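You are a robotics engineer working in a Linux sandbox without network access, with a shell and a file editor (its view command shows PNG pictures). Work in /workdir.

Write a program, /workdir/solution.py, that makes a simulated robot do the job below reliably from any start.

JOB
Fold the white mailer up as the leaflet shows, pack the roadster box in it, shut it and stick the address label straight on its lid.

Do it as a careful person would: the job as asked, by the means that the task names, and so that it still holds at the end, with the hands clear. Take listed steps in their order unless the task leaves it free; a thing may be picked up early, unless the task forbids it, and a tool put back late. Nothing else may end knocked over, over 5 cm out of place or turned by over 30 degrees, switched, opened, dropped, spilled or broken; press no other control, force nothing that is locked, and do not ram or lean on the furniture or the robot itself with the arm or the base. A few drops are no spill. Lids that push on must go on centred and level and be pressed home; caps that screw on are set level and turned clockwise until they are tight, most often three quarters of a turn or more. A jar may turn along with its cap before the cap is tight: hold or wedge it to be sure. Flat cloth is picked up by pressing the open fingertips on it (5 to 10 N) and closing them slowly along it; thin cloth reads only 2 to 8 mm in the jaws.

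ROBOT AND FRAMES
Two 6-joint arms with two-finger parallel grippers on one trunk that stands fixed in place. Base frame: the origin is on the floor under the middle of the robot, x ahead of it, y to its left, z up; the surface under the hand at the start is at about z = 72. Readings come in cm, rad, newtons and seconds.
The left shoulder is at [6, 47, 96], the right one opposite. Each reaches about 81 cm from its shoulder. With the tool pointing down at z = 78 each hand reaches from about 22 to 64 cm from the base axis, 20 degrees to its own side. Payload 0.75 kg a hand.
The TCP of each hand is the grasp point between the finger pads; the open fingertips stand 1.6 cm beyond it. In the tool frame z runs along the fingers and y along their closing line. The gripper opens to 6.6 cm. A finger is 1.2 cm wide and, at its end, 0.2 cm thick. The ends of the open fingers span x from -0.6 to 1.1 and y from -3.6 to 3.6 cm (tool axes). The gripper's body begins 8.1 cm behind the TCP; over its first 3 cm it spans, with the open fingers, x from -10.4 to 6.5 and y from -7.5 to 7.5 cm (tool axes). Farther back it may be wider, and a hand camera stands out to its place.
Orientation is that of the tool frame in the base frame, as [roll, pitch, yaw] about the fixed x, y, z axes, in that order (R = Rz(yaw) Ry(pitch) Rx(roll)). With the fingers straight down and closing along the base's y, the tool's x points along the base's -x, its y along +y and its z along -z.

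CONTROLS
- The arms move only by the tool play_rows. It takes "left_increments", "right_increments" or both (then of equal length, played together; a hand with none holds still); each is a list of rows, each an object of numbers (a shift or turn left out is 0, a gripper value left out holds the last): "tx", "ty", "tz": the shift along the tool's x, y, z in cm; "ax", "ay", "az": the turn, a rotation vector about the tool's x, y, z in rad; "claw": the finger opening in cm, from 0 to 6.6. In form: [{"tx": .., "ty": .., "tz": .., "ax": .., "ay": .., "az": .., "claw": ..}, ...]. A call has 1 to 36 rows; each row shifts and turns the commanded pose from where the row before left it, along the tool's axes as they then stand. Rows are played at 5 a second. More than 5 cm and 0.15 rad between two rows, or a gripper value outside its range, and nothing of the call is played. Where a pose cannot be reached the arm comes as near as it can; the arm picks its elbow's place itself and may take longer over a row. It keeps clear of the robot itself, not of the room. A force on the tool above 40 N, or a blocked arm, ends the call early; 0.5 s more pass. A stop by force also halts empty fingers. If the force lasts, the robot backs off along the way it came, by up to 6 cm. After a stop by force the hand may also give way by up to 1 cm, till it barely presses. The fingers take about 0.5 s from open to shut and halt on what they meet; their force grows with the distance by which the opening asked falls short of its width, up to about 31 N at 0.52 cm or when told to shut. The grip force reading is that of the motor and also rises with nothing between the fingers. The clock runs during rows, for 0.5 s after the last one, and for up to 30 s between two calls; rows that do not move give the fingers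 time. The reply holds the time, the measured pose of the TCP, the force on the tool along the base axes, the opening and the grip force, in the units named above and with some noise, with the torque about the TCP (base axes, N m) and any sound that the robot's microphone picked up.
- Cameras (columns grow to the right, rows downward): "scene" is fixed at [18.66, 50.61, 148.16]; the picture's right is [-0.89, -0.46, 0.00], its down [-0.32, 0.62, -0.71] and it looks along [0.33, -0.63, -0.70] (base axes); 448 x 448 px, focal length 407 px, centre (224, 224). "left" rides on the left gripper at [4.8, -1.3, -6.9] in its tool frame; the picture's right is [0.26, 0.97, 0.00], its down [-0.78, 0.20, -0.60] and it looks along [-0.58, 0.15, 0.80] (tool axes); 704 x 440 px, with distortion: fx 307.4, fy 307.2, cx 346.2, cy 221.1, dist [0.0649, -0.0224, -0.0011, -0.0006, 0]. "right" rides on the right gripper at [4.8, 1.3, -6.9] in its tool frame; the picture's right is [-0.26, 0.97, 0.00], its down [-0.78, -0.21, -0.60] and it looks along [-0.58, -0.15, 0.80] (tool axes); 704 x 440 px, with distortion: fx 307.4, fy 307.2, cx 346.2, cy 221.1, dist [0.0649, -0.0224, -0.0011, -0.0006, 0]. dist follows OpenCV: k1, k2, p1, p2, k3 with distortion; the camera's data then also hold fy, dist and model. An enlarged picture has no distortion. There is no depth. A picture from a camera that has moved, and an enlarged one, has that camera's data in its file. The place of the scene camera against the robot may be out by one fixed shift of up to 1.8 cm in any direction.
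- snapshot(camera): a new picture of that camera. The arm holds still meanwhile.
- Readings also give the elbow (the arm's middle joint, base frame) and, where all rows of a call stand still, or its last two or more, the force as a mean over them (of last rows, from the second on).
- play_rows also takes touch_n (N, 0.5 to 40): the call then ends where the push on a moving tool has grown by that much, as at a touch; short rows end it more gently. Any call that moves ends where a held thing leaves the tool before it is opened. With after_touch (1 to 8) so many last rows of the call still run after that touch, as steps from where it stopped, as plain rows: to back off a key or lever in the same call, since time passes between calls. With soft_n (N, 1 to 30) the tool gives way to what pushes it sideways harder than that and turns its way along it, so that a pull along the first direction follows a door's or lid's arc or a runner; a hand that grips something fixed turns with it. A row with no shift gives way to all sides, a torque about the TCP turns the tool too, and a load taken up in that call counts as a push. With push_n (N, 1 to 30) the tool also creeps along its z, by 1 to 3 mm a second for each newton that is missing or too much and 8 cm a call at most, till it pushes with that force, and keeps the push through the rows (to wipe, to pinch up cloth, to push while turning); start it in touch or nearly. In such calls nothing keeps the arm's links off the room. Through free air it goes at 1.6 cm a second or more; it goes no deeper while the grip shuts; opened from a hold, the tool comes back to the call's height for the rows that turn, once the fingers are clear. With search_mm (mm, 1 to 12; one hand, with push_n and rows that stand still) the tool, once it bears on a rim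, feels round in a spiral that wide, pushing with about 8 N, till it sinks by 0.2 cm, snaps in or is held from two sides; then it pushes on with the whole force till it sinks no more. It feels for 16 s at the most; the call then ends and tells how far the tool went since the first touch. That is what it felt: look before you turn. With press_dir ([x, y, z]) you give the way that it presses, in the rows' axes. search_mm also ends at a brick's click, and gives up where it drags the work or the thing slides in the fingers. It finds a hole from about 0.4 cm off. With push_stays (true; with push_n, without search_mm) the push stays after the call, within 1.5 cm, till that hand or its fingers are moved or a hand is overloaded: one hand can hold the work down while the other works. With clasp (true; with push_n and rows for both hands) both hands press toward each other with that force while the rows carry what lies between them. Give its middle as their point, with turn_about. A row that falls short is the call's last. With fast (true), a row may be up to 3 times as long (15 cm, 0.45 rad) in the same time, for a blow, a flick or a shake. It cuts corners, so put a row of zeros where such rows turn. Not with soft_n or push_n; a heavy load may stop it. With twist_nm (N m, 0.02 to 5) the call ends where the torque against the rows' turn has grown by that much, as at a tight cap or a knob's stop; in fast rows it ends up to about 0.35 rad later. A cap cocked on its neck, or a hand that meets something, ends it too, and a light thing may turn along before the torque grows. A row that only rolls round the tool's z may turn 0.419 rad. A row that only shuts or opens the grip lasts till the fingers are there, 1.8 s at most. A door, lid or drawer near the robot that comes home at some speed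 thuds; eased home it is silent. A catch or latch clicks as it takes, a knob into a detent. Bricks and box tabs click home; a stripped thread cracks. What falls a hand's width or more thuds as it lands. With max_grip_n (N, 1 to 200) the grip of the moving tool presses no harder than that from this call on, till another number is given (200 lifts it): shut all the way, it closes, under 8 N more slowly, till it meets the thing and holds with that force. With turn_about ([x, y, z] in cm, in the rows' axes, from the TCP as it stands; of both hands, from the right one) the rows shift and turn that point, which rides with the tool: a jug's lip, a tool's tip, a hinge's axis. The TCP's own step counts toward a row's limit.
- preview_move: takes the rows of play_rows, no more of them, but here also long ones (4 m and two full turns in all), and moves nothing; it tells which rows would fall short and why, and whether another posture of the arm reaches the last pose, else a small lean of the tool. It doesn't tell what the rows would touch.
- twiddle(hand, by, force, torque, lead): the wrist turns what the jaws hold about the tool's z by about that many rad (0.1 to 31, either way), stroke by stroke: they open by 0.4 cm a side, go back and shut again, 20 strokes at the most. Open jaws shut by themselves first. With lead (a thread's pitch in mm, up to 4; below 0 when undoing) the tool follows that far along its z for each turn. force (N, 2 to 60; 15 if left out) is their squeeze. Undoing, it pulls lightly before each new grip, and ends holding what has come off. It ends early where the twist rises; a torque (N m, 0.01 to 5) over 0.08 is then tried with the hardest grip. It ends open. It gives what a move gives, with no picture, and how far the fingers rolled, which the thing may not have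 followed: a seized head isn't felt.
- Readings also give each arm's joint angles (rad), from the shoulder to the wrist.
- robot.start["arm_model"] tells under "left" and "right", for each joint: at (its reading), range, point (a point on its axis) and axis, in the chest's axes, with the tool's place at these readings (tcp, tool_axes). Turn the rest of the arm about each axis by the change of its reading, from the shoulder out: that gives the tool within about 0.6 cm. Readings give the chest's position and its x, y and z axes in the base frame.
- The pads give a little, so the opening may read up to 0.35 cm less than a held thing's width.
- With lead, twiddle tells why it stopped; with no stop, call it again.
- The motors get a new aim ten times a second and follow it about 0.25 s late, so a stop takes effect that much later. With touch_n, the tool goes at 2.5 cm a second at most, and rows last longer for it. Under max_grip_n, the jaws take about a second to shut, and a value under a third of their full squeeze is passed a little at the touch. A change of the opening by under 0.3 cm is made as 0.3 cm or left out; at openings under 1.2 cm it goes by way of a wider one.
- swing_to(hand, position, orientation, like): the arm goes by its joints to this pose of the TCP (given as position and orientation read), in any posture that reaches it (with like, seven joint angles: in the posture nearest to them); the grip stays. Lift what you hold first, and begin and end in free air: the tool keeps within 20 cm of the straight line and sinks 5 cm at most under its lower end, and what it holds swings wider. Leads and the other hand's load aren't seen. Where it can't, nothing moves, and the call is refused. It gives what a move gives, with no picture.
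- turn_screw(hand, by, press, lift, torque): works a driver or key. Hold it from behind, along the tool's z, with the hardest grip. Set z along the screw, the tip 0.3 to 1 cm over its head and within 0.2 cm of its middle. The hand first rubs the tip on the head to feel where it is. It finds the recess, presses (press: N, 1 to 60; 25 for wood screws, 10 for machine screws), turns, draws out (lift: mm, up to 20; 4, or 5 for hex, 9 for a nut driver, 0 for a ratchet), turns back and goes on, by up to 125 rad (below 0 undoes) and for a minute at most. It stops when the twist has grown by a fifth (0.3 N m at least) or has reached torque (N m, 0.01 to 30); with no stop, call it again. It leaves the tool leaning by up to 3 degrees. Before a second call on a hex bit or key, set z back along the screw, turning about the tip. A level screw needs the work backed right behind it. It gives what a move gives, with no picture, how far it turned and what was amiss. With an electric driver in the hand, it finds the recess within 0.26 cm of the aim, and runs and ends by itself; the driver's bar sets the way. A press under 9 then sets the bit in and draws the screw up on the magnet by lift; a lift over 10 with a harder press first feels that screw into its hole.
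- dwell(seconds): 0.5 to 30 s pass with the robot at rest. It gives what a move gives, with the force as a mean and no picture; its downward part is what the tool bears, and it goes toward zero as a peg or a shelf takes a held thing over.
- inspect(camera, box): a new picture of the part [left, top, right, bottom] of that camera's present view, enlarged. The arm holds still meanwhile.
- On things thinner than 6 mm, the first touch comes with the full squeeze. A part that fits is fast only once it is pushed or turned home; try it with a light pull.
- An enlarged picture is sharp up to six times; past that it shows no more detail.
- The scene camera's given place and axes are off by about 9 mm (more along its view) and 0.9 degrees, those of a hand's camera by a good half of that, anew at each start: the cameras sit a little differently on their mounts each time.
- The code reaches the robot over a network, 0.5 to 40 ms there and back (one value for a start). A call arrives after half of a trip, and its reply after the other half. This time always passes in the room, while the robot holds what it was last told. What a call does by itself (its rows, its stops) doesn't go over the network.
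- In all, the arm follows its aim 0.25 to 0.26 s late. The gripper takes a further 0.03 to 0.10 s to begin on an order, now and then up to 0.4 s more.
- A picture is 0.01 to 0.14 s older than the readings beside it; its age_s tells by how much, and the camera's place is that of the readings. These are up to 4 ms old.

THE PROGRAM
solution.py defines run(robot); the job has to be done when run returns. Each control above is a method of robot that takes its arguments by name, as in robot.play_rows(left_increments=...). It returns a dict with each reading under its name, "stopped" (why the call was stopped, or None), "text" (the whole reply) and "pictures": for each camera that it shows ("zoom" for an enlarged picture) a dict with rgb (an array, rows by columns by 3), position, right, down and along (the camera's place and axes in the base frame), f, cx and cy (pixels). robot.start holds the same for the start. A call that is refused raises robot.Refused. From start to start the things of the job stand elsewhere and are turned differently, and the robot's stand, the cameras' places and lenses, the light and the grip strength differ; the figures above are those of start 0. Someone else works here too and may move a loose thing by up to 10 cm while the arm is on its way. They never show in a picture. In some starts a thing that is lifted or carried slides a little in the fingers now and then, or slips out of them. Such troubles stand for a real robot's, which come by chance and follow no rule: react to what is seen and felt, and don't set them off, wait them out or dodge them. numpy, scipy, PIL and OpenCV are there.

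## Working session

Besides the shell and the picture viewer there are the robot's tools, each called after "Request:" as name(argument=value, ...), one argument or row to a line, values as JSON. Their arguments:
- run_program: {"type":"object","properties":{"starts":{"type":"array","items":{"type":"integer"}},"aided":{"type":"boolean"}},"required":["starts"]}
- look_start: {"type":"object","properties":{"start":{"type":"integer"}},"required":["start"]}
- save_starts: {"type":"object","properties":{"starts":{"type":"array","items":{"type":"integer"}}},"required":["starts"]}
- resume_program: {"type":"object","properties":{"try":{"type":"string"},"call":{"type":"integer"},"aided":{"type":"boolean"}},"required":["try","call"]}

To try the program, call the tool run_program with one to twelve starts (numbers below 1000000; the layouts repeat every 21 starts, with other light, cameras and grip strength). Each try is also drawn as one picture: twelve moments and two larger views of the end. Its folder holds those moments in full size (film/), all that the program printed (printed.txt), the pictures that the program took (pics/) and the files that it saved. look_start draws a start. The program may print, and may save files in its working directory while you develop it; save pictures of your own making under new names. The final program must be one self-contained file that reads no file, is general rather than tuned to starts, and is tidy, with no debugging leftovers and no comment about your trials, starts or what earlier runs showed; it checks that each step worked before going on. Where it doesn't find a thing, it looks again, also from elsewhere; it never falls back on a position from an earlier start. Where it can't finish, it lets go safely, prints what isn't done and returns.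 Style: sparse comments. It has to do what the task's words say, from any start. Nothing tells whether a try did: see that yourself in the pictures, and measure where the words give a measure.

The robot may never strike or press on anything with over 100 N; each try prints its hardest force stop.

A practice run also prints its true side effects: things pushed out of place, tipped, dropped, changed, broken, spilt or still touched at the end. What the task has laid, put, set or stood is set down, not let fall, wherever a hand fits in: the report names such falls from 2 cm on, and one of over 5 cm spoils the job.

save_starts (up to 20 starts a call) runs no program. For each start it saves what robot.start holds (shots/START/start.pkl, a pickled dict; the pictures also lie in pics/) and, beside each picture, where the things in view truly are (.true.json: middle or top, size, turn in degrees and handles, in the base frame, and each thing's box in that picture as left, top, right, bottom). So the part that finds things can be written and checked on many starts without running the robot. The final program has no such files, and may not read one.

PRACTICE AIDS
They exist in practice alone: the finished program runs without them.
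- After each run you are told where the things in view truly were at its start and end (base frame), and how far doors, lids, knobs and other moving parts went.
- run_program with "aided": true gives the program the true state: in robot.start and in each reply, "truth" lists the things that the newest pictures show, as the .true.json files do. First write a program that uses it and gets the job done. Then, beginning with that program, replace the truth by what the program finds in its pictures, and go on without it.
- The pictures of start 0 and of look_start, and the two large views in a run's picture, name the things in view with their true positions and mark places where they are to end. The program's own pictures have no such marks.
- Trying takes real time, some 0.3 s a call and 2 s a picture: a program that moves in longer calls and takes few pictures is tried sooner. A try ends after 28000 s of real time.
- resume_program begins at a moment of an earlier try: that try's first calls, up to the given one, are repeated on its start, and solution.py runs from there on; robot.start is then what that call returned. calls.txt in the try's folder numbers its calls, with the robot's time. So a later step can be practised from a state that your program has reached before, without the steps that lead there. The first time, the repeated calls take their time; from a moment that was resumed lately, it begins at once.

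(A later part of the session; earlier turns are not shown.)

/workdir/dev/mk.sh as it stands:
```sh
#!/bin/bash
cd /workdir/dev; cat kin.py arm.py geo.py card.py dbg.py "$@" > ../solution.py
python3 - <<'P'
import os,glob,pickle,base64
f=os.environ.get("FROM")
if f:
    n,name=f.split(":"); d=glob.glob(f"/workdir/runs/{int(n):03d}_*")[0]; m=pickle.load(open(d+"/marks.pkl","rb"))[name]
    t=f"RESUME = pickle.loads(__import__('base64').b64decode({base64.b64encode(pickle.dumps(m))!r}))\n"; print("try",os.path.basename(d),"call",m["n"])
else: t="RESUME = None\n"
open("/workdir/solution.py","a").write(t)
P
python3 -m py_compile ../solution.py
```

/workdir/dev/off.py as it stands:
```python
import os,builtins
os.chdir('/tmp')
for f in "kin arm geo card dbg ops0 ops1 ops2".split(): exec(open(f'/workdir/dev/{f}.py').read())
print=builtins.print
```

```bash
cd /workdir/runs/144_start10; ls | head -50; tail -n 45 log.txt | cut -c1-330; cat ../../src/z_dev.py
```

```text
calls.txt
d0024.png
d0048.png
d0112.png
d0188.png
d0196.png
d0204.png
d0237.png
d0245.png
d0252.png
d0260.png
d0271.png
d0302.png
d0306.png
d0323.png
d0331.png
d0349.png
d0381.png
d0419.png
d0423.png
d0440.png
d0448.png
d0466.png
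d0488.png
d0527.png
d0557.png
d0568.png
d0583.png
d0607.png
d0618.png
d0633.png
d0658.png
d0662.png
d0680.png
d0692.png
d0707.png
d0728.png
d0732.png
d0750.png
d0770.png
d0791.png
d0795.png
d0813.png
d0832.png
d0841.png
film
film.png
log.txt
marks.pkl
notes.pkl
  [568] hold_flap right 30: x=35.3 y=-1.1 F=89 B=92 lid=6 flap=4
  [583] fold_wing left: x=35.0 yaw=-86 lid=8 flap=2 LW=4
  fit 597 r2.4 0.39 x=34.9+0.15 y=-1.2+0.08 yaw=-87-0.4 LBE=90-3 LT=82+12 LI=97-6 RT=80+16 RI=99-29 | lid=0 flap=4 LW=3
  [607] pinch right: lid=-2 flap=8
  fit 616 r2.4 0.37 x=34.9+0.14 y=-1.6+0.00 yaw=-86-0.5 LBE=90-3 LT=82+11 LI=97-6 RT=80+16 RI=99-29 | lid=5 flap=3
  [618] hold_flap right 30: x=34.8 y=-2.0 yaw=-85 lid=8 flap=3
  [633] fold_wing left: y=-2.4 yaw=-84 B=90 lid=10 LW=90
  fit 647 r2.4 0.37 x=34.7+0.13 y=-2.5-0.05 yaw=-85-0.7 LBE=89-4 LW=90+4 LT=82+11 LI=97-6 RT=80+16 RI=99-29 | lid=3 flap=2 LW=93
== right_wing @647 sim 931 real 1126 cpu 73
  fit 651 r2.4 0.40 x=34.7+0.07 y=-2.5-0.03 yaw=-85-0.4 LBE=89-4 LT=82+11 LI=97-6 RT=80+16 RI=99-29 | lid=2 flap=4 RW=2
  [658] pinch left: y=-2.7 lid=2 flap=5 LT=82
  [662] hold_side left: x=36.4 y=0.2 yaw=-89
  fit 673 r2.4 0.37 x=36.4+0.14 y=0.2-0.03 yaw=-88-1.3 LBE=89-4 LW=90+4 LT=82+10 LI=97-5 RT=80+16 RI=99-30 | lid=2 flap=3 RW=1
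  [680] pinch left: x=35.6 yaw=-88 lid=-1 flap=1
  fit 690 r2.4 0.39 x=35.6+0.10 y=0.2-0.05 yaw=-88-1.4 LBE=89-4 LT=82+10 LI=97-5 RT=80+15 RI=99-30 | lid=-2 flap=2
  [692] hold_flap left 6: y=0.6 lid=9
  [707] fold_wing right: x=35.2 y=0.4 RW=89
  fit 721 r2.4 0.10 x=41.9-2.26 y=2.1-0.53 yaw=-79-1.8 lid=14+72 LBE=90-4 LT=82+10 LI=97-5 RT=80+15 RI=99-30 | lid=86 flap=12 RW=90
  fit 721 r12 0.38 x=41.9+0.13 y=2.1-0.12 yaw=-79-1.2 LFE=89-3 LBE=90-4 LW=90+3 LT=82+10 LI=97-5 RT=80+15 RI=99-30 | lid=13 flap=12 RW=89
  [728] pinch left: x=43.0 y=1.8 yaw=-78 B=89 lid=22 flap=22
  [732] hold_side left: x=37.5 y=-0.3 yaw=-88 lid=18 flap=26
  fit 743 r2.4 0.32 x=37.7+0.14 y=-0.3-0.09 yaw=-88-1.0 B=89+3 lid=14-3 LFE=89-4 LBE=89-4 LT=82+10 LI=97-5 RT=81+15 RI=98-30 | lid=11 flap=13 RW=90
  [750] pinch left: x=37.3 B=90 lid=16 flap=-14
  fit 760 r2.4 0.17 x=37.4+0.60 y=-0.3+0.15 yaw=-88-1.9 B=90+3 lid=18-17 flap=-5+6 LFE=89-4 LBE=89-4 LT=82+10 LI=97-5 RT=81+15 RI=98-30 | lid=1 flap=1
  fit 760 r12 0.17 x=37.4+0.60 y=-0.3+0.15 yaw=-88-1.9 B=90+3 lid=18-17 flap=-5+6 LFE=89-4 LBE=89-4 LT=82+10 LI=97-5 RT=81+15 RI=98-30 | lid=1 flap=1
  fit 768 r2.4 0.20 x=37.4+0.39 y=-0.2-0.03 yaw=-88-1.5 lid=18-16 flap=-5+5 LFE=89-4 LBE=89-4 LW=90+4 LT=82+9 LI=97-6 RT=81+17 RI=98-28 | lid=3 flap=0
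  fit 768 r12 0.20 x=37.4+0.39 y=-0.2-0.03 yaw=-88-1.5 lid=18-16 flap=-5+5 LFE=89-4 LBE=89-4 LW=90+4 LT=82+9 LI=97-6 RT=81+17 RI=98-28 | lid=3 flap=0
  [770] hold_flap left 6: y=-0.0 yaw=-89 lid=13 flap=-2
  fit 784 r2.4 -0.06 x=51.8-16.61 y=1.4+4.59 yaw=-87-2.9 lid=15+24 flap=-1+67 LFE=89-4 LBE=90-4 LW=90+4 LT=82+9 LI=97-6 RW=89-38 RT=81+17 RI=98-28 | lid=39 flap=66 RW=51
  fit 784 r12 0.40 x=51.8+0.10 y=1.4-0.47 yaw=-87-0.7 LFE=89-4 LBE=90-4 LW=90+4 LT=82+10 LI=97-5 RT=81+17 RI=98-28 | lid=14 flap=-3 RW=92
  [791] pinch left: x=52.1 y=1.2 yaw=-87 flap=0
  [795] hold_side left: x=36.7 y=0.3 yaw=-89
  fit 806 r2.4 0.31 x=36.5+0.45 y=-0.1-0.14 yaw=-87-1.6 B=90+4 lid=12-3 LFE=89-5 LBE=89-4 LW=90+4 LT=82+9 LI=97-5 RT=81+17 RI=98-27 | lid=9 flap=-2 RW=88
  [813] pinch left: x=36.2 y=-0.1 yaw=-88 flap=-10
  fit 822 r2.4 0.25 x=36.4+0.41 y=-0.1+0.12 yaw=-88-0.9 F=90+3 B=89+5 lid=15-14 flap=-4+5 LFE=89-5 LBE=89-4 LW=90+4 LT=82+9 LI=97-5 RT=81+17 RI=98-27 | lid=1 flap=0
  fit 822 r12 0.25 x=36.4+0.41 y=-0.1+0.12 yaw=-88-0.9 F=90+3 B=89+5 lid=15-14 flap=-4+5 LFE=89-5 LBE=89-4 LW=90+4 LT=82+9 LI=97-5 RT=81+17 RI=98-27 | lid=1 flap=0
  fit 830 r2.4 0.16 x=38.3-0.81 y=0.3-0.03 yaw=-86-6.0 B=89+5 lid=13-11 flap=-9+5 LFE=89-5 LBE=89-4 LT=82+8 LI=97-7 RT=81+18 RI=98-26 | lid=2 flap=-4
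  fit 830 r12 0.16 x=38.3-0.81 y=0.3-0.03 yaw=-86-6.0 B=89+5 lid=13-11 flap=-9+5 LFE=89-5 LBE=89-4 LT=82+8 LI=97-7 RT=81+18 RI=98-26 | lid=2 flap=-4
  [832] hold_flap left 6: x=37.9 y=0.8 lid=23
  ! 836 the left forearm leant on something, up to 19 N
  ! 837 the left forearm leant on something, up to 16 N
STOPPED  SystemError('gave up')
     l tip [ 4.93  0.2  20.09] err [-0.09 -0.05 -0.01] w 3.02
     r tip [ 38.15 -11.5   22.82] err [-0.02  0.02 -0.18] w 6.59
  [841] stop: x=52.5 y=2.3 yaw=-86 lid=13 flap=-1

import pickle, time as _time, traceback, sys
np.set_printoptions(precision=2, suppress=True, linewidth=200)
_log = open("log.txt", "w", buffering=1)
def log(*a): print(*a, file=_log)
TRUE = {"front": "front wall", "back": "back wall", "lid": "lid", "flap": "tuck flap"}
for _h in SIDE: TRUE |= {f"{_h} {a}": f"{_h} {b}" for a, b in (("front ear", "front ear"), ("back ear", "back ear"), ("wing", "lid wing"), ("outer", "outer wall"), ("top", "wall top"), ("inner", "inner wall"))}
def short(n): return n if n in ("x", "y", "yaw", "lid", "flap") else "".join(w[0] for w in n.split()).upper()
class Count:
    def __init__(s, robot): s.r = robot; s.n = 0; s.start = robot.start; s.Refused = robot.Refused; s.T = {}; s.fresh = set(); s.t = 0; s.note(robot.start)
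    def note(s, r):
        new = {t["name"]: t for t in r.get("truth", [])}; s.T.update(new); s.fresh = set(new); s.t = r.get("t", s.t)
    def __getattr__(s, k):
        def call(**kw):
            try: r = getattr(s.r, k)(**kw)
            except s.Refused as e: log("  ! refused", k, str(e)[:150]); raise
            s.n += 1; s.note(r)
            t = [l for l in r["text"].split("\n") if l and "stops so far" not in l and "joints allow" not in l and not re.match(r"(t|(left_|right_|chest|truth|scene|zoom|left|right)[a-z_ ]*):", l)]
            if t and k not in ("inspect", "snapshot") and "as was asked" not in t[0]: log("  !", s.n, " ".join(t).replace("; the commanded pose is now the measured one", "")[:170])
            return r
        return call
class D: job = robot = None; views = []; offset = ZERO, 0.; stage = ""; notes = []; last = {}
def true_state(raw=False):
    T = D.robot.T
    if "white mailer" not in T: return {}
    m = T["white mailer"]; out = dict(x=m["centre"][0], y=m["centre"][1], yaw=m["yaw"])
    if not raw: out = mine(out)
    return out | {k: T["white mailer " + v]["now"] for k, v in TRUE.items() if "white mailer " + v in T}
def mine(pose):
    t, a = D.offset; x, y, _ = rz(a) @ [pose["x"], pose["y"], 0] + t
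    return dict(x=x, y=y, yaw=pose["yaw"] + a)
def arms(): return {h: pickle.loads(pickle.dumps(a)) for h, a in D.job.arm.items()}
def plain(a): return dict(vars(a))
_picture = Rig.picture
def picture(s, hand):
    v = _picture(s, hand); v.index = D.robot.n
    D.views.append(dict(n=D.robot.n, stage=D.stage, hand=hand, arms={h: pickle.loads(pickle.dumps(plain(a))) for h, a in s.arm.items()}, lens={k: x for k, x in v.lens.items() if k != "rgb"},
                        png=cv2.imencode(".png", v.lens["rgb"])[1], T=dict(D.robot.T), fresh=set(D.robot.fresh), state=dict(D.job.state), true=true_state(), offset=D.offset))
    return v
Rig.picture = picture
_calibrate = calibrate
def calibrate(arms, layouts):
    t0 = _time.process_time(); left = _calibrate(arms, layouts); T = true_state(True); S = layouts[-1][0]
    if T: D.offset = np.array([S["x"] - T["x"], S["y"] - T["y"], 0]), 0.
    log("  calibrate", left.round(1), "off", D.offset[0][:2], "yaw", round(S["yaw"] - T.get("yaw", 0), 1), f"{_time.process_time() - t0:.1f}s")
    return left
_sight = Job.sight
def sight(s, hand, *where):
    ok = _sight(s, hand, *where)
    if not ok: log("  no sighting", hand, where, D.robot.n)
    return ok
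Job.sight = sight
def diff(S, T): return " ".join(f"{short(k)}={T[k]:.{1 if k in 'xy' else 0}f}{S[k] - T[k]:+.{2 if k in 'xy' else 1 if k == 'yaw' else 0}f}" for k in T if k in LEVEL or abs(S[k] - T[k]) > 3)
_fit_mailer = fit_mailer
def fit_mailer(state, views, unsure, others, reach):
    t0 = _time.process_time(); out, share = _fit_mailer(state, views, unsure, others, reach); t0 = _time.process_time() - t0
    T = true_state(); D.notes.append(dict(views=[v.index for v in views], state=dict(state), doubts=unsure, others=others, reach=reach, out=dict(out), share=share, true=T, stage=D.stage))
    log(f"  fit {views[-1].index} r{reach} {share:.2f}", diff(out, T) if T else "", "|", " ".join(f"{short(k)}={x:.{1 if k in LEVEL else 0}f}" for k, x in out.items() if k in unsure or k in LEVEL and not T))
    return out, share
_withdraw = Job.withdraw
def withdraw(s):
    e = sys.exc_info()
    if e[1]:
        log("TROUBLE", D.robot.n, " < ".join(f.name for f in traceback.extract_tb(e[2])[:0:-1] if f.name not in ("g", "move", "<lambda>", "both", "call")), repr(e[1])[:150]); [at(h) for h in SIDE]; shot("trouble")
        if not RETRY: raise SystemError("no retry")
    _withdraw(s)
Job.withdraw = withdraw
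_find_box = find_box
def find_box(view, *a):
    out = _find_box(view, *a); b = D.robot.T.get("roadster box")
    if b: T = mine(dict(x=b["centre"][0], y=b["centre"][1], yaw=b["yaw"])); log(f"  box {view.index} true {T['x']:.1f} {T['y']:.1f} z{b['centre'][2] - 72:.1f} {T['yaw']:.0f}", out and f"{out['x'] - T['x']:+.1f} {out['y'] - T['y']:+.1f} {wrap(out['yaw'] - T['yaw'], 180):+.0f}")
    return out
def watched(cls, name):
    f = getattr(cls, name)
    def g(s, *a, **k):
        if name in ("roll", "sweep", "fold_wing", "pry_ear", "take_box"): mark("_".join([name] + [str(x) for x in a[:1] if isinstance(x, (str, int))]))
        out = f(s, *a, **k); shot(" ".join([name] + [str(x) for x in a[:2] if isinstance(x, (str, int))])); return out
    g.__name__ = name; setattr(cls, name, g)
for _n in "drag pry_ear lever_wall pinch hold_back hold_side fold_ear sweep roll take_box overfold hold_flap fold_wing".split(): watched(Job, _n)
def shot(tag, w=70):
    if not SHOTS: return
    sc = D.scene; d = np.array([D.job.state["x"], D.job.state["y"], 76]) - sc["position"]; c = np.clip(np.array([d @ sc["right"], d @ sc["down"]]) / (d @ sc["along"]) * sc["f"] + 224, w, 448 - w)
    im = np.ascontiguousarray(D.robot.inspect(camera="scene", box=[int(c[0] - w), int(c[1] - w), int(c[0] + w), int(c[1] + w)])["pictures"]["zoom"]["rgb"]).copy()
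    cv2.putText(im, f"{D.robot.n} {tag}", (5, 20), 0, .7, (255, 255, 0), 2); cv2.imwrite(f"d{D.robot.n:04d}.png", im[..., ::-1])
    log(f"  [{D.robot.n}] {tag}:", changes())
def at(hand, tag=""):
    m = D.job.frame(hand); a = D.job.arm[hand]; p = m.local(a.pose()[0]); log("   ", tag, hand[0], "tip", p, "err", p - m.local(a.goal[0]), "w", a.width)
_move = Rig.move
def move(s, paths, *a, **k):
    try: _move(s, paths, *a, **k)
    finally:
        if TRACE:
            f = sys._getframe(1)
            while f.f_code.co_name in ("move", "both", "goto", "g"): f = f.f_back
            out = []
            for h in paths:
                m = D.job.frame(h); arm = s.arm[h]; p = m.local(arm.pose()[0]); out.append(f"{h[0]} {p.round(1)} e{(p - m.local(arm.goal[0])).round(1)} w{arm.width:.1f}")
            if any(x in f.f_code.co_name for x in TRACE.split(",")) or TRACE == "1": log(f"     {D.robot.n} {f.f_code.co_name}", re.sub(r"\[ +", "[", re.sub(" +", " ", " | ".join(out))), changes(), foot(list(paths)[0]) if f.f_code.co_name == "lock" else "")
Rig.move = move
def foot(h):
    T = true_state(); a = [T.get(f"{h} {k}", 0) for k in ("outer", "top", "inner")]; return f"<{a[0]:.1f} {a[1]:.1f} {8.83 + 4.8 * cos(a[0]) + .68 * cos(a[0] + a[1]) + 4.6 * cos(sum(a)):.2f} c{D.job.arm[h].claw:.2f} w{D.job.arm[h].width:.2f}>"
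def changes():
    T = true_state(); out = " ".join(f"{short(k)}={x:.{1 if k in 'xy' else 0}f}" for k, x in T.items() if abs(x - D.last.get(k, 0)) > (.15 if k in "xy" else .9))
    D.last = {k: x if abs(x - D.last.get(k, 0)) > (.15 if k in "xy" else .9) else D.last.get(k, 0) for k, x in T.items()}; return out
def freeze(job):
    layouts = [(pose, [(x[0].hand, *x[1:]) for x in sightings]) for pose, sightings in job.layouts]
    return pickle.dumps(dict(job={k: x for k, x in vars(job).items() if k not in ("rig", "arm", "layouts")}, layouts=layouts, rig={k: x for k, x in vars(job.rig).items() if k not in ("robot", "arm", "heard")},
                             arms={h: plain(a) for h, a in job.arm.items()}, n=D.robot.n, T=D.robot.T, offset=D.offset, scene=D.scene))
def thaw(job, blob):
    m = pickle.loads(blob); vars(job).update(m["job"]); vars(job.rig).update(m["rig"])
    for h, a in job.arm.items(): vars(a).update(m["arms"][h])
    job.layouts = [(pose, [(job.arm[x[0]], *x[1:]) for x in sightings]) for pose, sightings in m["layouts"]]
    D.robot.n, D.robot.T, D.offset, D.scene = m["n"], m["T"], m["offset"], m["scene"]
def mark(key):
    if key not in D.marks: D.marks[key] = dict(key=key, n=D.robot.n, blob=freeze(D.job), lenses=D.lenses); pickle.dump(D.marks, open("marks.pkl", "wb"))
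def label_truth():
    T = D.robot.T
    if "address label" not in T or "white mailer" not in T: return ""
    L = T["address label"]; S = true_state(True); p = Frame(S, "right").local(np.array(L["centre"], float))
    return f"u {p[0]:.2f} v {p[1]:.2f} z {p[2]:.2f} yaw {wrap(L['yaw'] - S['yaw'], 360):.0f} lid {S['lid']:.0f} flap {S['flap']:.0f}"
def run(robot):
    D.robot = Count(robot); t0 = _time.time(); marks = D.marks = {}
    if RESUME: robot.start["pictures"] = robot.start.get("pictures") or {}; D.robot.start = dict(robot.start, pictures=RESUME["lenses"])
    job = D.job = Job(D.robot); lenses = D.lenses = {h: {k: x for k, x in p.items() if k != "rgb"} for h, p in D.robot.start["pictures"].items()}; D.scene = lenses["scene"]
    if RESUME: thaw(job, RESUME["blob"])
    try:
        first = RESUME and RESUME["key"]
        if DO: names = dict(globals(), s=job, THEN=None); exec(DO, names); first = names["THEN"] or "never"
        for name, step in STEPS + EXTRA:
            key = step.__name__
            if first and key != first: continue
            first = None; mark(key)
            log(f"== {key} @{D.robot.n} sim {D.robot.t:.0f} real {_time.time() - t0:.0f} cpu {_time.process_time():.0f}"); D.stage = key
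            if key == UNTIL: break
            if not job.attempt(step): raise SystemError('gave up')
        D.robot.snapshot(camera="scene"); log("  label", label_truth())
        log(f"== end @{D.robot.n} sim {D.robot.t:.0f} real {_time.time() - t0:.0f} cpu {_time.process_time():.0f}")
    except Exception:
        log("STOPPED", " < ".join(f"{f.name}:{f.lineno}" for f in traceback.extract_tb(sys.exc_info()[2])[:0:-1]), repr(sys.exc_info()[1]))
        try:
            for h in SIDE: at(h)
            shot("stop")
            for h in SIDE: job.rig.picture(h)
        except Exception as e: log(repr(e))
    finally: pickle.dump(D.views, open("views.pkl", "wb")); pickle.dump(D.notes, open("notes.pkl", "wb"))
EXTRA = []
```

```bash
cd /workdir/src; cat a_kin.py b_rig.py
```

```text
"""Folds a mailer from its flat blank, packs the roadster box in it, shuts it and labels it.

Lengths are in cm, forces in N, joint angles in rad and all other angles in degrees.
"""
import re
from contextlib import suppress
import cv2
import numpy as np
from scipy.ndimage import map_coordinates
from scipy.optimize import least_squares, minimize
from scipy.spatial.distance import cdist
from scipy.spatial.transform import Rotation

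"#Geometry"
U, V, UP = np.eye(3)
ZERO = np.zeros(3)
TABLE = 72.0
def cos(a): return np.cos(np.radians(a))
def sin(a): return np.sin(np.radians(a))
def rx(a): c, n = cos(a), sin(a); return np.array([[1, 0, 0], [0, c, -n], [0, n, c]])
def ry(a): c, n = cos(a), sin(a); return np.array([[c, 0, n], [0, 1, 0], [-n, 0, c]])
def rz(a): c, n = cos(a), sin(a); return np.array([[c, -n, 0], [n, c, 0], [0, 0, 1]])
def rot(vector): return cv2.Rodrigues(np.array(vector, float))[0]
def rotvec(R): return Rotation.from_matrix(R).as_rotvec()
def norm(v): return np.linalg.norm(v, axis=-1)
def unit(v): return np.array(v, float) / norm(v)[..., None]
def wrap(a, period=2 * np.pi): return (a + period / 2) % period - period / 2
def slant(by, toward): return np.array([sin(by) * cos(toward), sin(by) * sin(toward), cos(by)])
def grid(*axes): return np.stack(np.meshgrid(*axes, indexing="ij"), -1).reshape(-1, len(axes))
def block(low, high, step=1.5): return grid(*[np.linspace(a, b, int((b - a) / step) + 2) for a, b in zip(low, high)])
def turned(p, R, centre, axis, angle): Q = rot(axis * np.radians(angle)); return Q @ (p - centre) + centre, Q @ R
def tool(back, camera):
    """Tool axes from the way toward the wrist and the side on which the camera rides."""
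    z = -unit(back); x = unit(camera - z * np.dot(camera, z))
    return np.column_stack([x, np.cross(z, x), z])
def lean(by, toward):
    """A tool that leans toward an azimuth with its camera underneath."""
    return tool(slant(by, toward), slant(90, toward))
DOWN = tool(UP, -U)

"#The arms"
SIDE = {"left": -1, "right": 1}
OTHER = {"left": "right", "right": "left"}
UPPER, BEND, FORE, HAND = np.hypot(30, 5.955), np.arctan2(5.955, 30), 30.0, 20.0
FLANGE = ry(-90) @ DOWN
TIP = np.array([0.25, 0, 1.6])
OPEN = 6.6
LIMITS = np.array([[-3.05, -1.81, .04, -3.05, -1.83, -3.05], [3.05, 1.22, 3.1, 3.05, 2.19, 3.05]])
STIFFNESS = np.array([170, 330, 300, 35, 100, 35])
HOUSING = [block([-2.3, -7.5, -10.5], [2.3, 7.5, -8.3]), block([-3.2, -4, -12.7], [3.2, 4, -8.3]), block([3, -3, -11], [6.3, 3, -7.5]), block([-11.2, -2.5, -14.7], [-3, 2.5, -10.7]), block([-3.5, -3.5, -23], [3.5, 3.5, -12.7])]
def finger(side, opening, depth=8.4):
    """Points on one wedge-shaped finger, in tool axes from the middle between the tips."""
    back, x, outer = grid(np.arange(0, depth, .15), [-1, 0, 1], [0, 1]).T
    y = opening / 2 + np.where(outer, np.minimum(.2 + .42 * back, 2.5), .085 * back)
    return np.column_stack([x * np.minimum(.6 + .33 * back, 2.7), side * y, -back])
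def hand_parts(p, R, opening): return [part @ R.T + p for part in [finger(-1, opening)[::5], finger(1, opening)[::5], *HOUSING]]
CORNERS = np.vstack([grid(*zip(part[0], part[-1])) for part in HOUSING])
def off_platform(points):
    """How far points are from the robot's own platform."""
    return np.maximum(points[:, 0] - 18.5, points[:, 2] - 84).min()
def shoulder(hand): return np.array([6, -47 * SIDE[hand], 96.0])
def links(hand, q):
    """A point on each joint's axis, the axes, and the tool's axes."""
    side = SIDE[hand]; d = np.degrees(q)
    Z = rz(side * d[0]); A = Z @ ry(d[1] + d[2] - 90); B = A @ rx(side * d[3]); D = B @ ry(d[4])
    top = shoulder(hand); elbow = top + UPPER * Z @ [np.sin(q[1] + BEND), 0, np.cos(q[1] + BEND)]; wrist = elbow + FORE * A[:, 0]
    axes = np.array([side * Z[:, 2], Z[:, 1], Z[:, 1], side * A[:, 0], B[:, 1], side * D[:, 0]])
    return np.array([top, top, elbow, wrist, wrist, wrist]), axes, D @ rx(side * d[5]) @ FLANGE
def forward(hand, q):
    at, _, R = links(hand, q)
    return at[5] + HAND * R[:, 2], R
def inverse(hand, p, R, near):
    side = SIDE[hand]; wrist = p - HAND * R[:, 2] - shoulder(hand); far = norm(wrist)
    if not 5 < far < UPPER + FORE - .05: return None
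    yaw = np.arctan2(wrist[1], wrist[0]); rise = np.arcsin(wrist[2] / far)
    lift = np.pi / 2 - rise - BEND - np.arccos((UPPER ** 2 + far ** 2 - FORE ** 2) / (2 * UPPER * far))
    pitch = np.arccos((FORE ** 2 + far ** 2 - UPPER ** 2) / (2 * FORE * far)) - rise
    W = (rz(np.degrees(yaw)) @ ry(np.degrees(pitch))).T @ R @ FLANGE.T; found = []
    for k in (1, -1):
        q = np.array([side * yaw, lift, pitch + np.pi / 2 - lift, side * np.arctan2(k * W[1, 0], -k * W[2, 0]), k * np.arccos(np.clip(W[0, 0], -1, 1)), side * np.arctan2(k * W[0, 1], k * W[0, 2])])
        q[3::2] = near[3::2] + wrap(q[3::2] - near[3::2]); found.append(q)
    return min(found, key=lambda q: np.abs(q - near).sum())
def jacobian(hand, q):
    at, axes, R = links(hand, q)
    return np.cross(axes, at[5] + R @ (TIP + HAND * UP) - at).T / 100
def leeway(q): return min((q - LIMITS[0]).min(), (LIMITS[1] - q).min())
def read_pose(reply, hand): return np.array(reply[hand + "_position"], float), Rotation.from_euler("xyz", reply[hand + "_orientation"]).as_matrix()
def camera_axes(picture): return Rotation.from_matrix(np.column_stack([picture[k] for k in ("right", "down", "along")])).as_matrix()
class Trouble(Exception):
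    """A step cannot go on as planned."""
class Refusal(Trouble):
    """The robot would not make a move."""
class Arm:
    """One arm's readings, commands and calibration. Its poses are those of the middle between the fingertips."""
    def __init__(s, hand, start):
        s.hand = hand; s.errors = np.zeros(18); s.learnt = np.zeros((2, 6))
        p, R = read_pose(start, hand); picture = start["pictures"][hand]
        s.mount = R.T @ (picture["position"] - p) - TIP, R.T @ camera_axes(picture)
        s.read(start); s.claw = min(s.width, OPEN); s.settle(s.q, s.q, np.zeros(6))
    def read(s, reply):
        s.q = np.delete(np.array(reply[s.hand + "_joint angles"], float), 2); s.width = reply[s.hand + "_grip_width"]; s.force = norm(np.array(reply[s.hand + "_force"], float))
        s.sharpen(*read_pose(reply, s.hand))
    def sharpen(s, p, R):
        """The tool's pose is read more finely than the joints."""
        q = inverse(s.hand, p, R, s.q)
        if q is not None and np.abs(q - s.q).max() < .02: s.q = q
    def settle(s, wanted, ordered, run):
        s.wanted, s.ordered, s.run = wanted, ordered, run
        s.goal, s.push, s.preload = s.pose(wanted), ZERO, np.zeros(6)
    def lag(s, q, run):
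        """How far gravity and friction leave each joint from its command after it has run that way."""
        at, axes, R = links(s.hand, q); weights = ((.75, at[2], 2), (.4, at[3], 3), (.9, at[5] + R @ [-1, 0, 7], 6))
        load = -.0981 * sum(mass * np.cross(axes, p - at)[:, 2] * (np.arange(6) < joints) for mass, p, joints in weights)
        sag = load * [0, .185, .11, .35, .38, .3]; band = np.abs(load) * [0, .1, .045, 0, 0, 0] + [.18, .5, .35, .1, .28, .15]
        return np.where(run > 0, np.radians(sag - band) + s.learnt[0], np.radians(sag + band) + s.learnt[1])
    def learn(s):
        miss = np.clip(s.q - s.ordered - s.lag(s.q, s.run), -.015, .015)
        s.learnt += .3 * miss * [s.run > .012, s.run < -.012]
    def foot(s):
        B = rot(s.errors[9:12]); middle = np.array([35, 0, TABLE])
        return B, middle - B @ middle + s.errors[6:9]
    def pose(s, q=None):
        p, R = forward(s.hand, (s.q if q is None else q) + s.errors[:6]); B, t = s.foot()
        return B @ (p + R @ TIP) + t, B @ R
    def camera(s, q):
        p, R = s.pose(q)
        return p + R @ (s.mount[0] + s.errors[12:15]), R @ rot(s.errors[15:]) @ s.mount[1]
    def solve(s, p, R, near):
        B, t = s.foot(); q = inverse(s.hand, B.T @ (p - R @ TIP - t), B.T @ R, near + s.errors[:6])
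        return None if q is None else q - s.errors[:6]
    def parts(s, q, opening):
        at = links(s.hand, q + s.errors[:6])[0]; cube = block([-3.5] * 3, [3.5] * 3, 8)
        return hand_parts(*s.pose(q), opening) + [np.vstack([cube + p for p in np.linspace(a, b, 8)]) for a, b in (at[1:3], at[2:4])]
    def posture(s, poses):
        """How awkward it is to follow these poses, and the best joint angles to begin with."""
        best = np.inf, None; first = s.solve(*poses[0][:2], np.zeros(6))
        if first is None: return best
        crowding = 5 * max(0, 1.5 - min(off_platform(CORNERS @ R.T + p) for p, R, *_ in poses))
        crowding += max(0, 19 - min(norm((p - (HAND + TIP[2]) * R[:, 2] - shoulder(s.hand))[:2]) for p, R, *_ in poses))
        for q in (first, wrap(first * [1, 1, 1, 1, -1, 1] + [0, 0, 0, np.pi, 0, np.pi])):
            Q = [q]; bend = q[4]
            for p, R, *_ in poses:
                Q.append(s.solve(p, R, Q[-1]))
                if Q[-1] is None: return best
            Q = np.array(Q[1:]); twist = np.abs(Q).max(0); jump = np.abs(np.diff(Q[:, 3], prepend=Q[0, 3])).max()
            cost = crowding + 1.2 * twist[3] + .3 * twist[5] + 1.5 * (bend < 0) + 100 * max(0, .15 - leeway(Q)) + 3 * max(0, jump - .6) + 12 * max(0, .6 - Q[:, 2].min())
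            if cost < best[0]: best = cost, Q[0]
        return best
class Rig:
    """Moves both arms. A waypoint is (place, axes, opening, force); what is left out stays, except the force."""
    def __init__(s, robot):
        s.robot = robot; s.height = 0; s.heard = ""
        s.arm = {hand: Arm(hand, robot.start) for hand in SIDE}
    def call(s, name, **arguments):
        try: reply = getattr(s.robot, name)(**arguments)
        except s.robot.Refused as refusal: raise Refusal(str(refusal)) from None
        for arm in s.arm.values():
            arm.read(reply)
            if reply["stopped"]: arm.ordered = arm.q
        s.heard += reply["text"]
        return reply
    def dwell(s, seconds): s.call("dwell", seconds=seconds)
    def spread(s, paths, speed):
        """Cuts the legs of the paths into steps of equal time; also tells to which leg each step belongs."""
        now = {hand: (*s.arm[hand].goal, s.arm[hand].claw, s.arm[hand].push) for hand in paths}
        steps = {hand: [] for hand in paths}; legs = []
        for leg in range(max(map(len, paths.values()))):
            then = {}; count = 1
            for hand, path in paths.items():
                given = [*path[min(leg, len(path) - 1)], None, None, None]
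                then[hand] = [old if new is None else new for old, new in zip([*now[hand][:3], ZERO], given)]
                (p0, R0, _, f0), (p1, R1, _, f1) = now[hand], then[hand]
                need = max(5 * norm(p1 - p0) / speed, np.degrees(norm(rotvec(R0.T @ R1))) / min(5.5, .8 * speed), norm(f1 - f0) / max(4, speed))
                count = max(count, int(np.ceil(need - 1e-6)))
            for hand in paths:
                (p0, R0, w0, f0), (p1, R1, w1, f1) = now[hand], then[hand]; turn = rotvec(R0.T @ R1)
                steps[hand] += [(p0 + (p1 - p0) * k, R0 @ rot(turn * k), w0 + (w1 - w0) * k, f0 + (f1 - f0) * k) for k in np.arange(1, count + 1) / count]
            now = then; legs += [leg] * count
        return steps, legs
    def lead(s, arm, steps):
        """The commands that make a soft arm follow these steps and press with their forces, and its state after them."""
        q, run, preload = arm.wanted, arm.run, arm.preload; ahead = arm.ordered - q - preload
        orders = [(*forward(arm.hand, arm.ordered), arm.claw)]
        for p, R, claw, force in steps:
            new = arm.solve(p, R, q)
            if new is None or leeway(new) < 0: raise Trouble(f"the {arm.hand} hand cannot reach {p.round()}")
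            load = jacobian(arm.hand, new + arm.errors[:6]).T @ force / STIFFNESS
            step = new - q + (load - preload) * (np.abs(load) > np.abs(preload)); q, preload = new, load
            run = np.where(step * run < -1e-12, step, run + step)
            ahead = ahead + np.clip(-arm.lag(q, run) - ahead, -.03, .03) * np.clip(np.abs(run) / .003, 0, 1)
            orders.append((*forward(arm.hand, q + ahead + preload), claw))
        return orders, dict(wanted=q, ordered=q + ahead + preload, run=run, goal=(p, R), claw=claw, push=force, preload=preload)
    def move(s, paths, speed=5., wait=0, free=False, carry=False, **options):
        steps, legs = s.spread(paths, speed); legs += legs[-1:] * wait
        plans = {hand: s.lead(s.arm[hand], steps[hand] + steps[hand][-1:] * wait) for hand in paths}
        rows = {hand: [] for hand in paths}; leg_of_row = []; short = []
        for i, leg in enumerate(legs):
            changes = {}
            for hand, (orders, _) in plans.items():
                (p0, R0, _), (p1, R1, claw) = orders[i:i + 2]; changes[hand] = R0.T @ (p1 - p0), rotvec(R0.T @ R1), np.clip(claw, 0, OPEN)
            count = 1 + int(max(max(norm(shift) / 4.8, norm(turn) / .14) for shift, turn, _ in changes.values())); leg_of_row += [leg] * count
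            for hand, (shift, turn, claw) in changes.items():
                rows[hand] += [row(*rot(-turn * k / count) @ shift / count, *turn / count, claw) for k in range(count)]
        for first in range(0, len(leg_of_row), 36):
            reply = s.call("play_rows", **{hand + "_increments": rows[hand][first:first + 36] for hand in rows}, **options); why = reply["stopped"]
            if why and not carry and "left the tool" in why:
                at = re.search(r"row (\d+)", why); leg = leg_of_row[min(first + (int(at[1]) - 1 if at else 0), len(leg_of_row) - 1)]
                s.take_up(paths)
                return s.move({hand: path[min(leg, len(path) - 1):] for hand, path in paths.items()}, speed, wait, free, **options)
            short += map(float, re.findall(r"short by ([\d.]+) cm", reply["text"]))
            if why or max(short, default=0) > 1.5: raise Trouble(why or "a pose was out of reach")
        for hand, (_, state) in plans.items():
            arm = s.arm[hand]; vars(arm).update(state)
            if norm(arm.pose()[0] - arm.goal[0]) > (1.5 if free else 3.5): raise Trouble(f"the {hand} hand did not get there")
            if free and not short: arm.learn()
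        if short: s.take_up(paths)
    def take_up(s, moving):
        """A stop resets both arms' commands, so a hand that was holding has to press again."""
        for hand, arm in s.arm.items():
            goal, push = arm.goal, arm.push; s.sync(hand)
            if hand not in moving and push.any(): s.move({hand: [(*goal, None, push)]})
    def touch(s, hand, way, most, force=3., speed=1.5):
        """Moves straight on till the tool meets something, and tells whether it did."""
        arm = s.arm[hand]; R = forward(hand, arm.ordered)[1]; count = int(np.ceil(5 * most / speed))
        why = s.call("play_rows", **{hand + "_increments": [row(*R.T @ way * most / count)] * count}, touch_n=force)["stopped"]
        if why and "as was asked" not in why: raise Trouble(why)
        s.sync(hand)
        return bool(why)
    def jaws(s, hand, claw, rows=1, **options):
        s.arm[hand].claw = claw
        if s.call("play_rows", **{hand + "_increments": [dict(claw=claw)] * rows}, **options)["stopped"]: s.take_up([hand])
    def swing(s, hand, q, splits=2):
        arm = s.arm[hand]; run = q - arm.q; ordered = q - arm.lag(q, run); p, R = forward(hand, ordered)
        try: reply = s.call("swing_to", hand=hand, position=p.tolist(), orientation=Rotation.from_matrix(R).as_euler("xyz").tolist(), like=np.insert(ordered, 2, 0).tolist())
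        except Refusal:
            if not splits: raise
            s.swing(hand, (q + arm.q) / 2, splits - 1)
            return s.swing(hand, q, splits - 1)
        if "left the tool" in (reply["stopped"] or ""): return s.swing(hand, q, splits)
        if reply["stopped"]: raise Trouble(reply["stopped"])
        arm.settle(q, ordered, run)
    def sync(s, hand):
        """Makes the pose that the hand has got to the one it is to keep."""
        arm = s.arm[hand]
        try: s.swing(hand, arm.q, 0)
        except Refusal: arm.settle(arm.q, arm.ordered, np.zeros(6))
    def aloft(s, hand, q):
        """The posture above this one in which the wrist can turn without sweeping anything."""
        arm = s.arm[hand]; p, R = arm.pose(q); wrist = p - (HAND + TIP[2]) * R[:, 2] - shoulder(hand)
        rise = max(0, max(10, s.height + 2) - wrist[2]); flat = wrist * [1, 1, 0]
        shift = rise * UP - flat * max(0, 1 - np.sqrt(57 ** 2 - (wrist[2] + rise) ** 2) / norm(flat)) * (rise > 0)
        for k in np.linspace(0, 1, 9)[1:]:
            new = arm.solve(p + k * shift, R, q)
            if new is not None: q = np.clip(new, LIMITS[0] + .05, LIMITS[1] - .05)
        return q
    def travel(s, hand, q, claw=None):
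        """Up, over by the joints, and down."""
        arm = s.arm[hand]; here = s.aloft(hand, arm.q); there = s.aloft(hand, q)
        def straight(q):
            try: s.swing(hand, q, 0)
            except Refusal: s.move({hand: [arm.pose(q)]}, 15)
        if norm(arm.pose(here)[0] - arm.pose()[0]) > 2: straight(here)
        lower = norm(arm.pose(there)[0] - arm.pose(q)[0]) > 2; s.swing(hand, there if lower else q)
        if claw is not None and abs(claw - arm.claw) > .05: s.jaws(hand, claw, max_grip_n=200)
        if lower: straight(q)
    def goto(s, hand, path, speed=10, then=()):
        """Travels to the first waypoint, in a posture that also suits those after it, and follows the path."""
        arm = s.arm[hand]; cost, q = arm.posture([*path, *then])
        if q is None or leeway(q) < 0 or cost > 60: raise Trouble(f"the {hand} hand cannot reach {path[-1][0].round()}")
        s.travel(hand, q, path[0][2]); arm.goal = path[0][:2]
        if path[1:]: s.move({hand: path[1:]}, speed, free=True)
    def home(s, *hands):
        for hand in hands: s.goto(hand, [(np.array([26, -38 * SIDE[hand], 95.]), DOWN, None)])
    def leave(s, hand, back=6, up=0):
        p, R = s.arm[hand].goal; p = p - R[:, 2] * back
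        s.move({hand: [(p,), (p + up * UP,)]}, 15)
    def bear(s, hand, force):
        """Presses down, less where the joints' friction brings the reading near the force limit."""
        arm = s.arm[hand]; s.sync(hand); s.move({hand: [(*arm.goal, None, -force * UP)]}, 4)
        if arm.force > 29: s.move({hand: [(*arm.goal, None, -max(12, force + 29 - arm.force) * UP)]}, 4)
    def let_go(s, hand, back, up=0, opening=4):
        s.move({hand: [s.arm[hand].pose()]}, 8); s.jaws(hand, opening, max_grip_n=200); s.leave(hand, back, up)
    def room(s, hand, q):
        """How far the open hand is from the other arm, the robot's platform and the things on the table."""
        other = s.arm[OTHER[hand]]; own = np.vstack(hand_parts(*s.arm[hand].pose(q), OPEN))[::5]
        leaflet = np.maximum(58 - own[:, 0], own[:, 2] - 100).min()
        return min(cdist(own, np.vstack(other.parts(other.q, other.claw))[::3]).min() - 3, off_platform(own), leaflet, own[:, 2].min() - TABLE - max(8, s.height))
    def watch(s, hand, target, toward, by, far=30, roll=None):
        """Takes a picture of a place, from as near to the asked direction as the arm can get."""
        arm = s.arm[hand]; sight = arm.mount[1] @ [0, -sin(14), cos(14)]; options = []
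        for swerve, tip, turn, more in grid([0, -25, 25], [0, -12, 12], np.arange(0, 360, 30), [0, 5]):
            back = slant(by + tip, toward + swerve); R = tool(back, slant(90, turn)) @ tool(-sight, U).T
            cost, q = arm.posture([(target + (far + more) * back - R @ arm.mount[0], R)])
            if q is None or leeway(q) < .1: continue
            cost += np.abs(q - arm.q)[3:].sum() / 2 if roll is None else 6 * abs(q[5] - roll)
            options.append((cost + abs(swerve) * sin(by) / 5 + abs(tip) / 5 + more / 2, q))
        for _, q in sorted(options, key=lambda option: option[0]):
            if s.room(hand, q) > 1.5:
                s.travel(hand, q, OPEN)
                return s.picture(hand)
        if far > 40: raise Trouble(f"the {hand} hand finds no place to look from")
        return s.watch(hand, target, toward, .7 * by, far + 4, roll)
    def picture(s, hand):
        arm = s.arm[hand]; picture = s.robot.snapshot(camera=hand)["pictures"][hand]; R = camera_axes(picture) @ arm.mount[1].T
        arm.sharpen(picture["position"] - R @ (arm.mount[0] + TIP), R)
        return View(s, hand, picture)
def row(*values): return dict(zip(("tx", "ty", "tz", "ax", "ay", "az", "claw"), map(float, values)))
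```

```bash
cd /workdir/runs/144_start10; grep -n "== pack" -A 22 log.txt | cut -c1-250; cd ../../src; cat off.py; cat mk.sh; sed -n 700,730p ../runs/144_start10/calls.txt | cut -c1-200
```

```text
85:== pack @511 sim 769 real 924 cpu 53
86-  fit 518 r2.4 0.42 x=36.4+0.29 y=0.2-0.09 yaw=-88-1.3 LT=82+12 LI=97-6 RT=80+16 RI=99-29 | lid=-19 flap=-1
87-  box 521 true 56.7 20.0 z1.7 -89 +0.0 +0.6 -1
88-  box 524 true 56.7 20.0 z1.7 -89 +0.9 -0.6 -1
89-  [527] take_box: x=36.4 y=0.2 yaw=-88 LO=90 LI=97
90-  fit 538 r2.4 0.41 x=36.4+0.22 y=0.2+0.02 yaw=-88-1.4 LT=82+12 LI=97-6 RT=80+16 RI=99-29 | lid=-23 flap=0
91-  box 541 true 35.9 0.5 z2.0 -88 +0.4 -0.0 -1
92-== left_wing @541 sim 808 real 969 cpu 58
93-  fit 547 r2.4 0.44 x=36.4+0.12 y=0.2-0.06 yaw=-88-1.1 LT=82+12 LI=97-6 RT=80+16 RI=99-30 | lid=-22 flap=3 LW=1
94-  [557] pinch right: lid=-24 flap=13
95-  fit 566 r2.4 0.38 x=35.7+0.30 y=-0.5+0.08 yaw=-88-1.1 LT=82+12 LI=97-6 RT=80+16 RI=99-29 | lid=1 flap=3
96-  [568] hold_flap right 30: x=35.3 y=-1.1 F=89 B=92 lid=6 flap=4
97-  [583] fold_wing left: x=35.0 yaw=-86 lid=8 flap=2 LW=4
98-  fit 597 r2.4 0.39 x=34.9+0.15 y=-1.2+0.08 yaw=-87-0.4 LBE=90-3 LT=82+12 LI=97-6 RT=80+16 RI=99-29 | lid=0 flap=4 LW=3
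99-  [607] pinch right: lid=-2 flap=8
100-  fit 616 r2.4 0.37 x=34.9+0.14 y=-1.6+0.00 yaw=-86-0.5 LBE=90-3 LT=82+11 LI=97-6 RT=80+16 RI=99-29 | lid=5 flap=3
101-  [618] hold_flap right 30: x=34.8 y=-2.0 yaw=-85 lid=8 flap=3
102-  [633] fold_wing left: y=-2.4 yaw=-84 B=90 lid=10 LW=90
103-  fit 647 r2.4 0.37 x=34.7+0.13 y=-2.5-0.05 yaw=-85-0.7 LBE=89-4 LW=90+4 LT=82+11 LI=97-6 RT=80+16 RI=99-29 | lid=3 flap=2 LW=93
104-== right_wing @647 sim 931 real 1126 cpu 73
105-  fit 651 r2.4 0.40 x=34.7+0.07 y=-2.5-0.03 yaw=-85-0.4 LBE=89-4 LT=82+11 LI=97-6 RT=80+16 RI=99-29 | lid=2 flap=4 RW=2
106-  [658] pinch left: y=-2.7 lid=2 flap=5 LT=82
107-  [662] hold_side left: x=36.4 y=0.2 yaw=-89
import glob, pickle, json, time, sys, os
from PIL import Image
for _f in sorted(glob.glob('/workdir/src/[a-f]_*.py')): exec(compile(open(_f).read(), _f, 'exec'))
np.set_printoptions(precision=2, suppress=True, linewidth=200)
class Dummy:
    def __init__(s, st): s.start = st
def draw(view, shape, state, z=1, col=(255, 0, 0), im=None):
    if im is None: im = cv2.resize(np.uint8(255 * (view.rgb / 255) ** .7 * np.where(view.free, 1, .6)[..., None] + np.where(view.free, 0, 1)[..., None] * [0, 0, 60]), None, fx=z, fy=z, interpolation=cv2.INTER_CUBIC)
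    P, T = shape.edges(state); w = shape.shown(state, view.eye)
    for p, k in zip(view.project(P[w > 0]), w[w > 0]): cv2.circle(im, tuple(np.int32(((p + .5) * z - .5) * 16)), 10, col if k > .55 else (0, 255, 255), -1, cv2.LINE_AA, 4)
    return im
def sheet(ims, cols, h=None):
    if h: ims = [cv2.resize(i, (i.shape[1] * h // i.shape[0], h), interpolation=cv2.INTER_AREA) for i in ims]
    ims = ims + [0 * ims[0]] * (-len(ims) % cols); Image.fromarray(np.vstack([np.hstack(ims[k:k + cols]) for k in range(0, len(ims), cols)])).save('/workdir/v/a.png')
def rundir(n=None):
    ds = sorted(glob.glob('/workdir/runs/*'), key=os.path.getmtime)
    return ds[-1] if n is None else glob.glob(f'/workdir/runs/{n:03d}_*' if isinstance(n, int) else f'/workdir/runs/{n}')[0]
def records(n=None): return pickle.load(open(rundir(n) + '/views.pkl', 'rb'))
def load(r):
    rig = Dummy(None); rig.arm = {}
    for h, d in r['arms'].items(): a = rig.arm[h] = Arm.__new__(Arm); vars(a).update(d)
    return View(rig, r['hand'], r['lens'] | dict(rgb=cv2.imdecode(r['png'], 1)))
def tagged(im, t): im = np.ascontiguousarray(im); cv2.putText(im, t, (5, 20), 0, .7, (255, 255, 0), 2); return im
def raw(r): return tagged(cv2.imdecode(r['png'], 1), f"{r['n']} {r['hand'][0]} {r['stage']}")
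def job_at(run, key):
    """A job with the state of a mark; its rig only records waypoints."""
    m = pickle.loads(pickle.load(open(glob.glob(f'/workdir/runs/{run}')[0] + '/marks.pkl', 'rb'))[key]['blob'])
    s = Job.__new__(Job); vars(s).update(m['job']); s.rig = Rig.__new__(Rig); vars(s.rig).update(m['rig']); s.rig.arm = s.arm = {}; s.rig.heard = ''
    for h, d in m['arms'].items(): a = s.arm[h] = Arm.__new__(Arm); vars(a).update(d)
    return s
def joints(arm, path, flip=False):
    q = arm.solve(*path[0][:2], np.zeros(6))
    if q is None: return None
    if flip: q = wrap(q * [1, 1, 1, 1, -1, 1] + [0, 0, 0, np.pi, 0, np.pi])
    out = []
    for p, R, *_ in path:
        q = arm.solve(p, R, q); out.append(q)
        if q is None: return None
    return np.array(out)
#!/bin/bash
# usage: [FROM=run:key] [UNTIL=key] [SHOTS=1] [RETRY=1] mk.sh [extra files]
cd /workdir/src; cat [a-f]_*.py z_dev.py "$@" > ../solution.py
python3 - <<'P'
import os,glob,pickle,base64
f=os.environ.get("FROM"); e=os.environ.get
if f:
    n,name=f.split(":"); n,_,k=n.partition("_"); d=glob.glob(f"/workdir/runs/{int(n):03d}_start{k or '*'}")[0]; m=pickle.load(open(d+"/marks.pkl","rb"))[name]
    t=f"RESUME = pickle.loads(__import__('base64').b64decode({base64.b64encode(pickle.dumps(m))!r}))\n"; print("try",os.path.basename(d),"call",m["n"])
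else: t="RESUME = None\n"
open("/workdir/solution.py","a").write(t+f"UNTIL = {e('UNTIL')!r}; SHOTS = {int(e('SHOTS',1))}; RETRY = {int(e("RETRY",1))}; CHEAT = {int(e('CHEAT',0))}; TRACE = {e('TRACE','')!r}; DO = {e('DO','')!r}\n")
P
python3 -m py_compile ../solution.py
700 997.4 s play_rows
701 998.2 s play_rows
702 998.9 s play_rows
703 1000.1 s play_rows
704 1001.4 s play_rows
705 1003.5 s play_rows
706 1005.5 s play_rows
707 1005.5 s inspect
708 1006.7 s swing_to
709 1008.9 s swing_to
710 1009.7 s swing_to
711 1014.7 s play_rows
712 1016.8 s play_rows
713 1017.7 s play_rows
714 1018.7 s play_rows
715 1019.8 s play_rows
716 1020.9 s swing_to
717 1023.0 s swing_to
718 1024.0 s play_rows
719 1024.0 s snapshot
720 1026.1 s swing_to
721 1026.1 s snapshot
722 1036.0 s swing_to
723 1036.9 s play_rows
724 1038.1 s swing_to
725 1039.7 s play_rows
726 1041.0 s play_rows
727 1042.1 s play_rows
728 1042.2 s inspect
729 1044.0 s play_rows
730 1044.8 s swing_to
```

```bash
cd /workdir/runs/144_start10; python3 -c "
import cv2,numpy as np
ims=[cv2.resize(cv2.imread(f'd{n:04d}.png'),(400,400)) for n in (568,583,680,692,707,728,750,770)]
cv2.imwrite('/workdir/v/a.png',np.vstack([np.hstack(ims[:4]),np.hstack(ims[4:])]))"
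```

```text
(no output)
```

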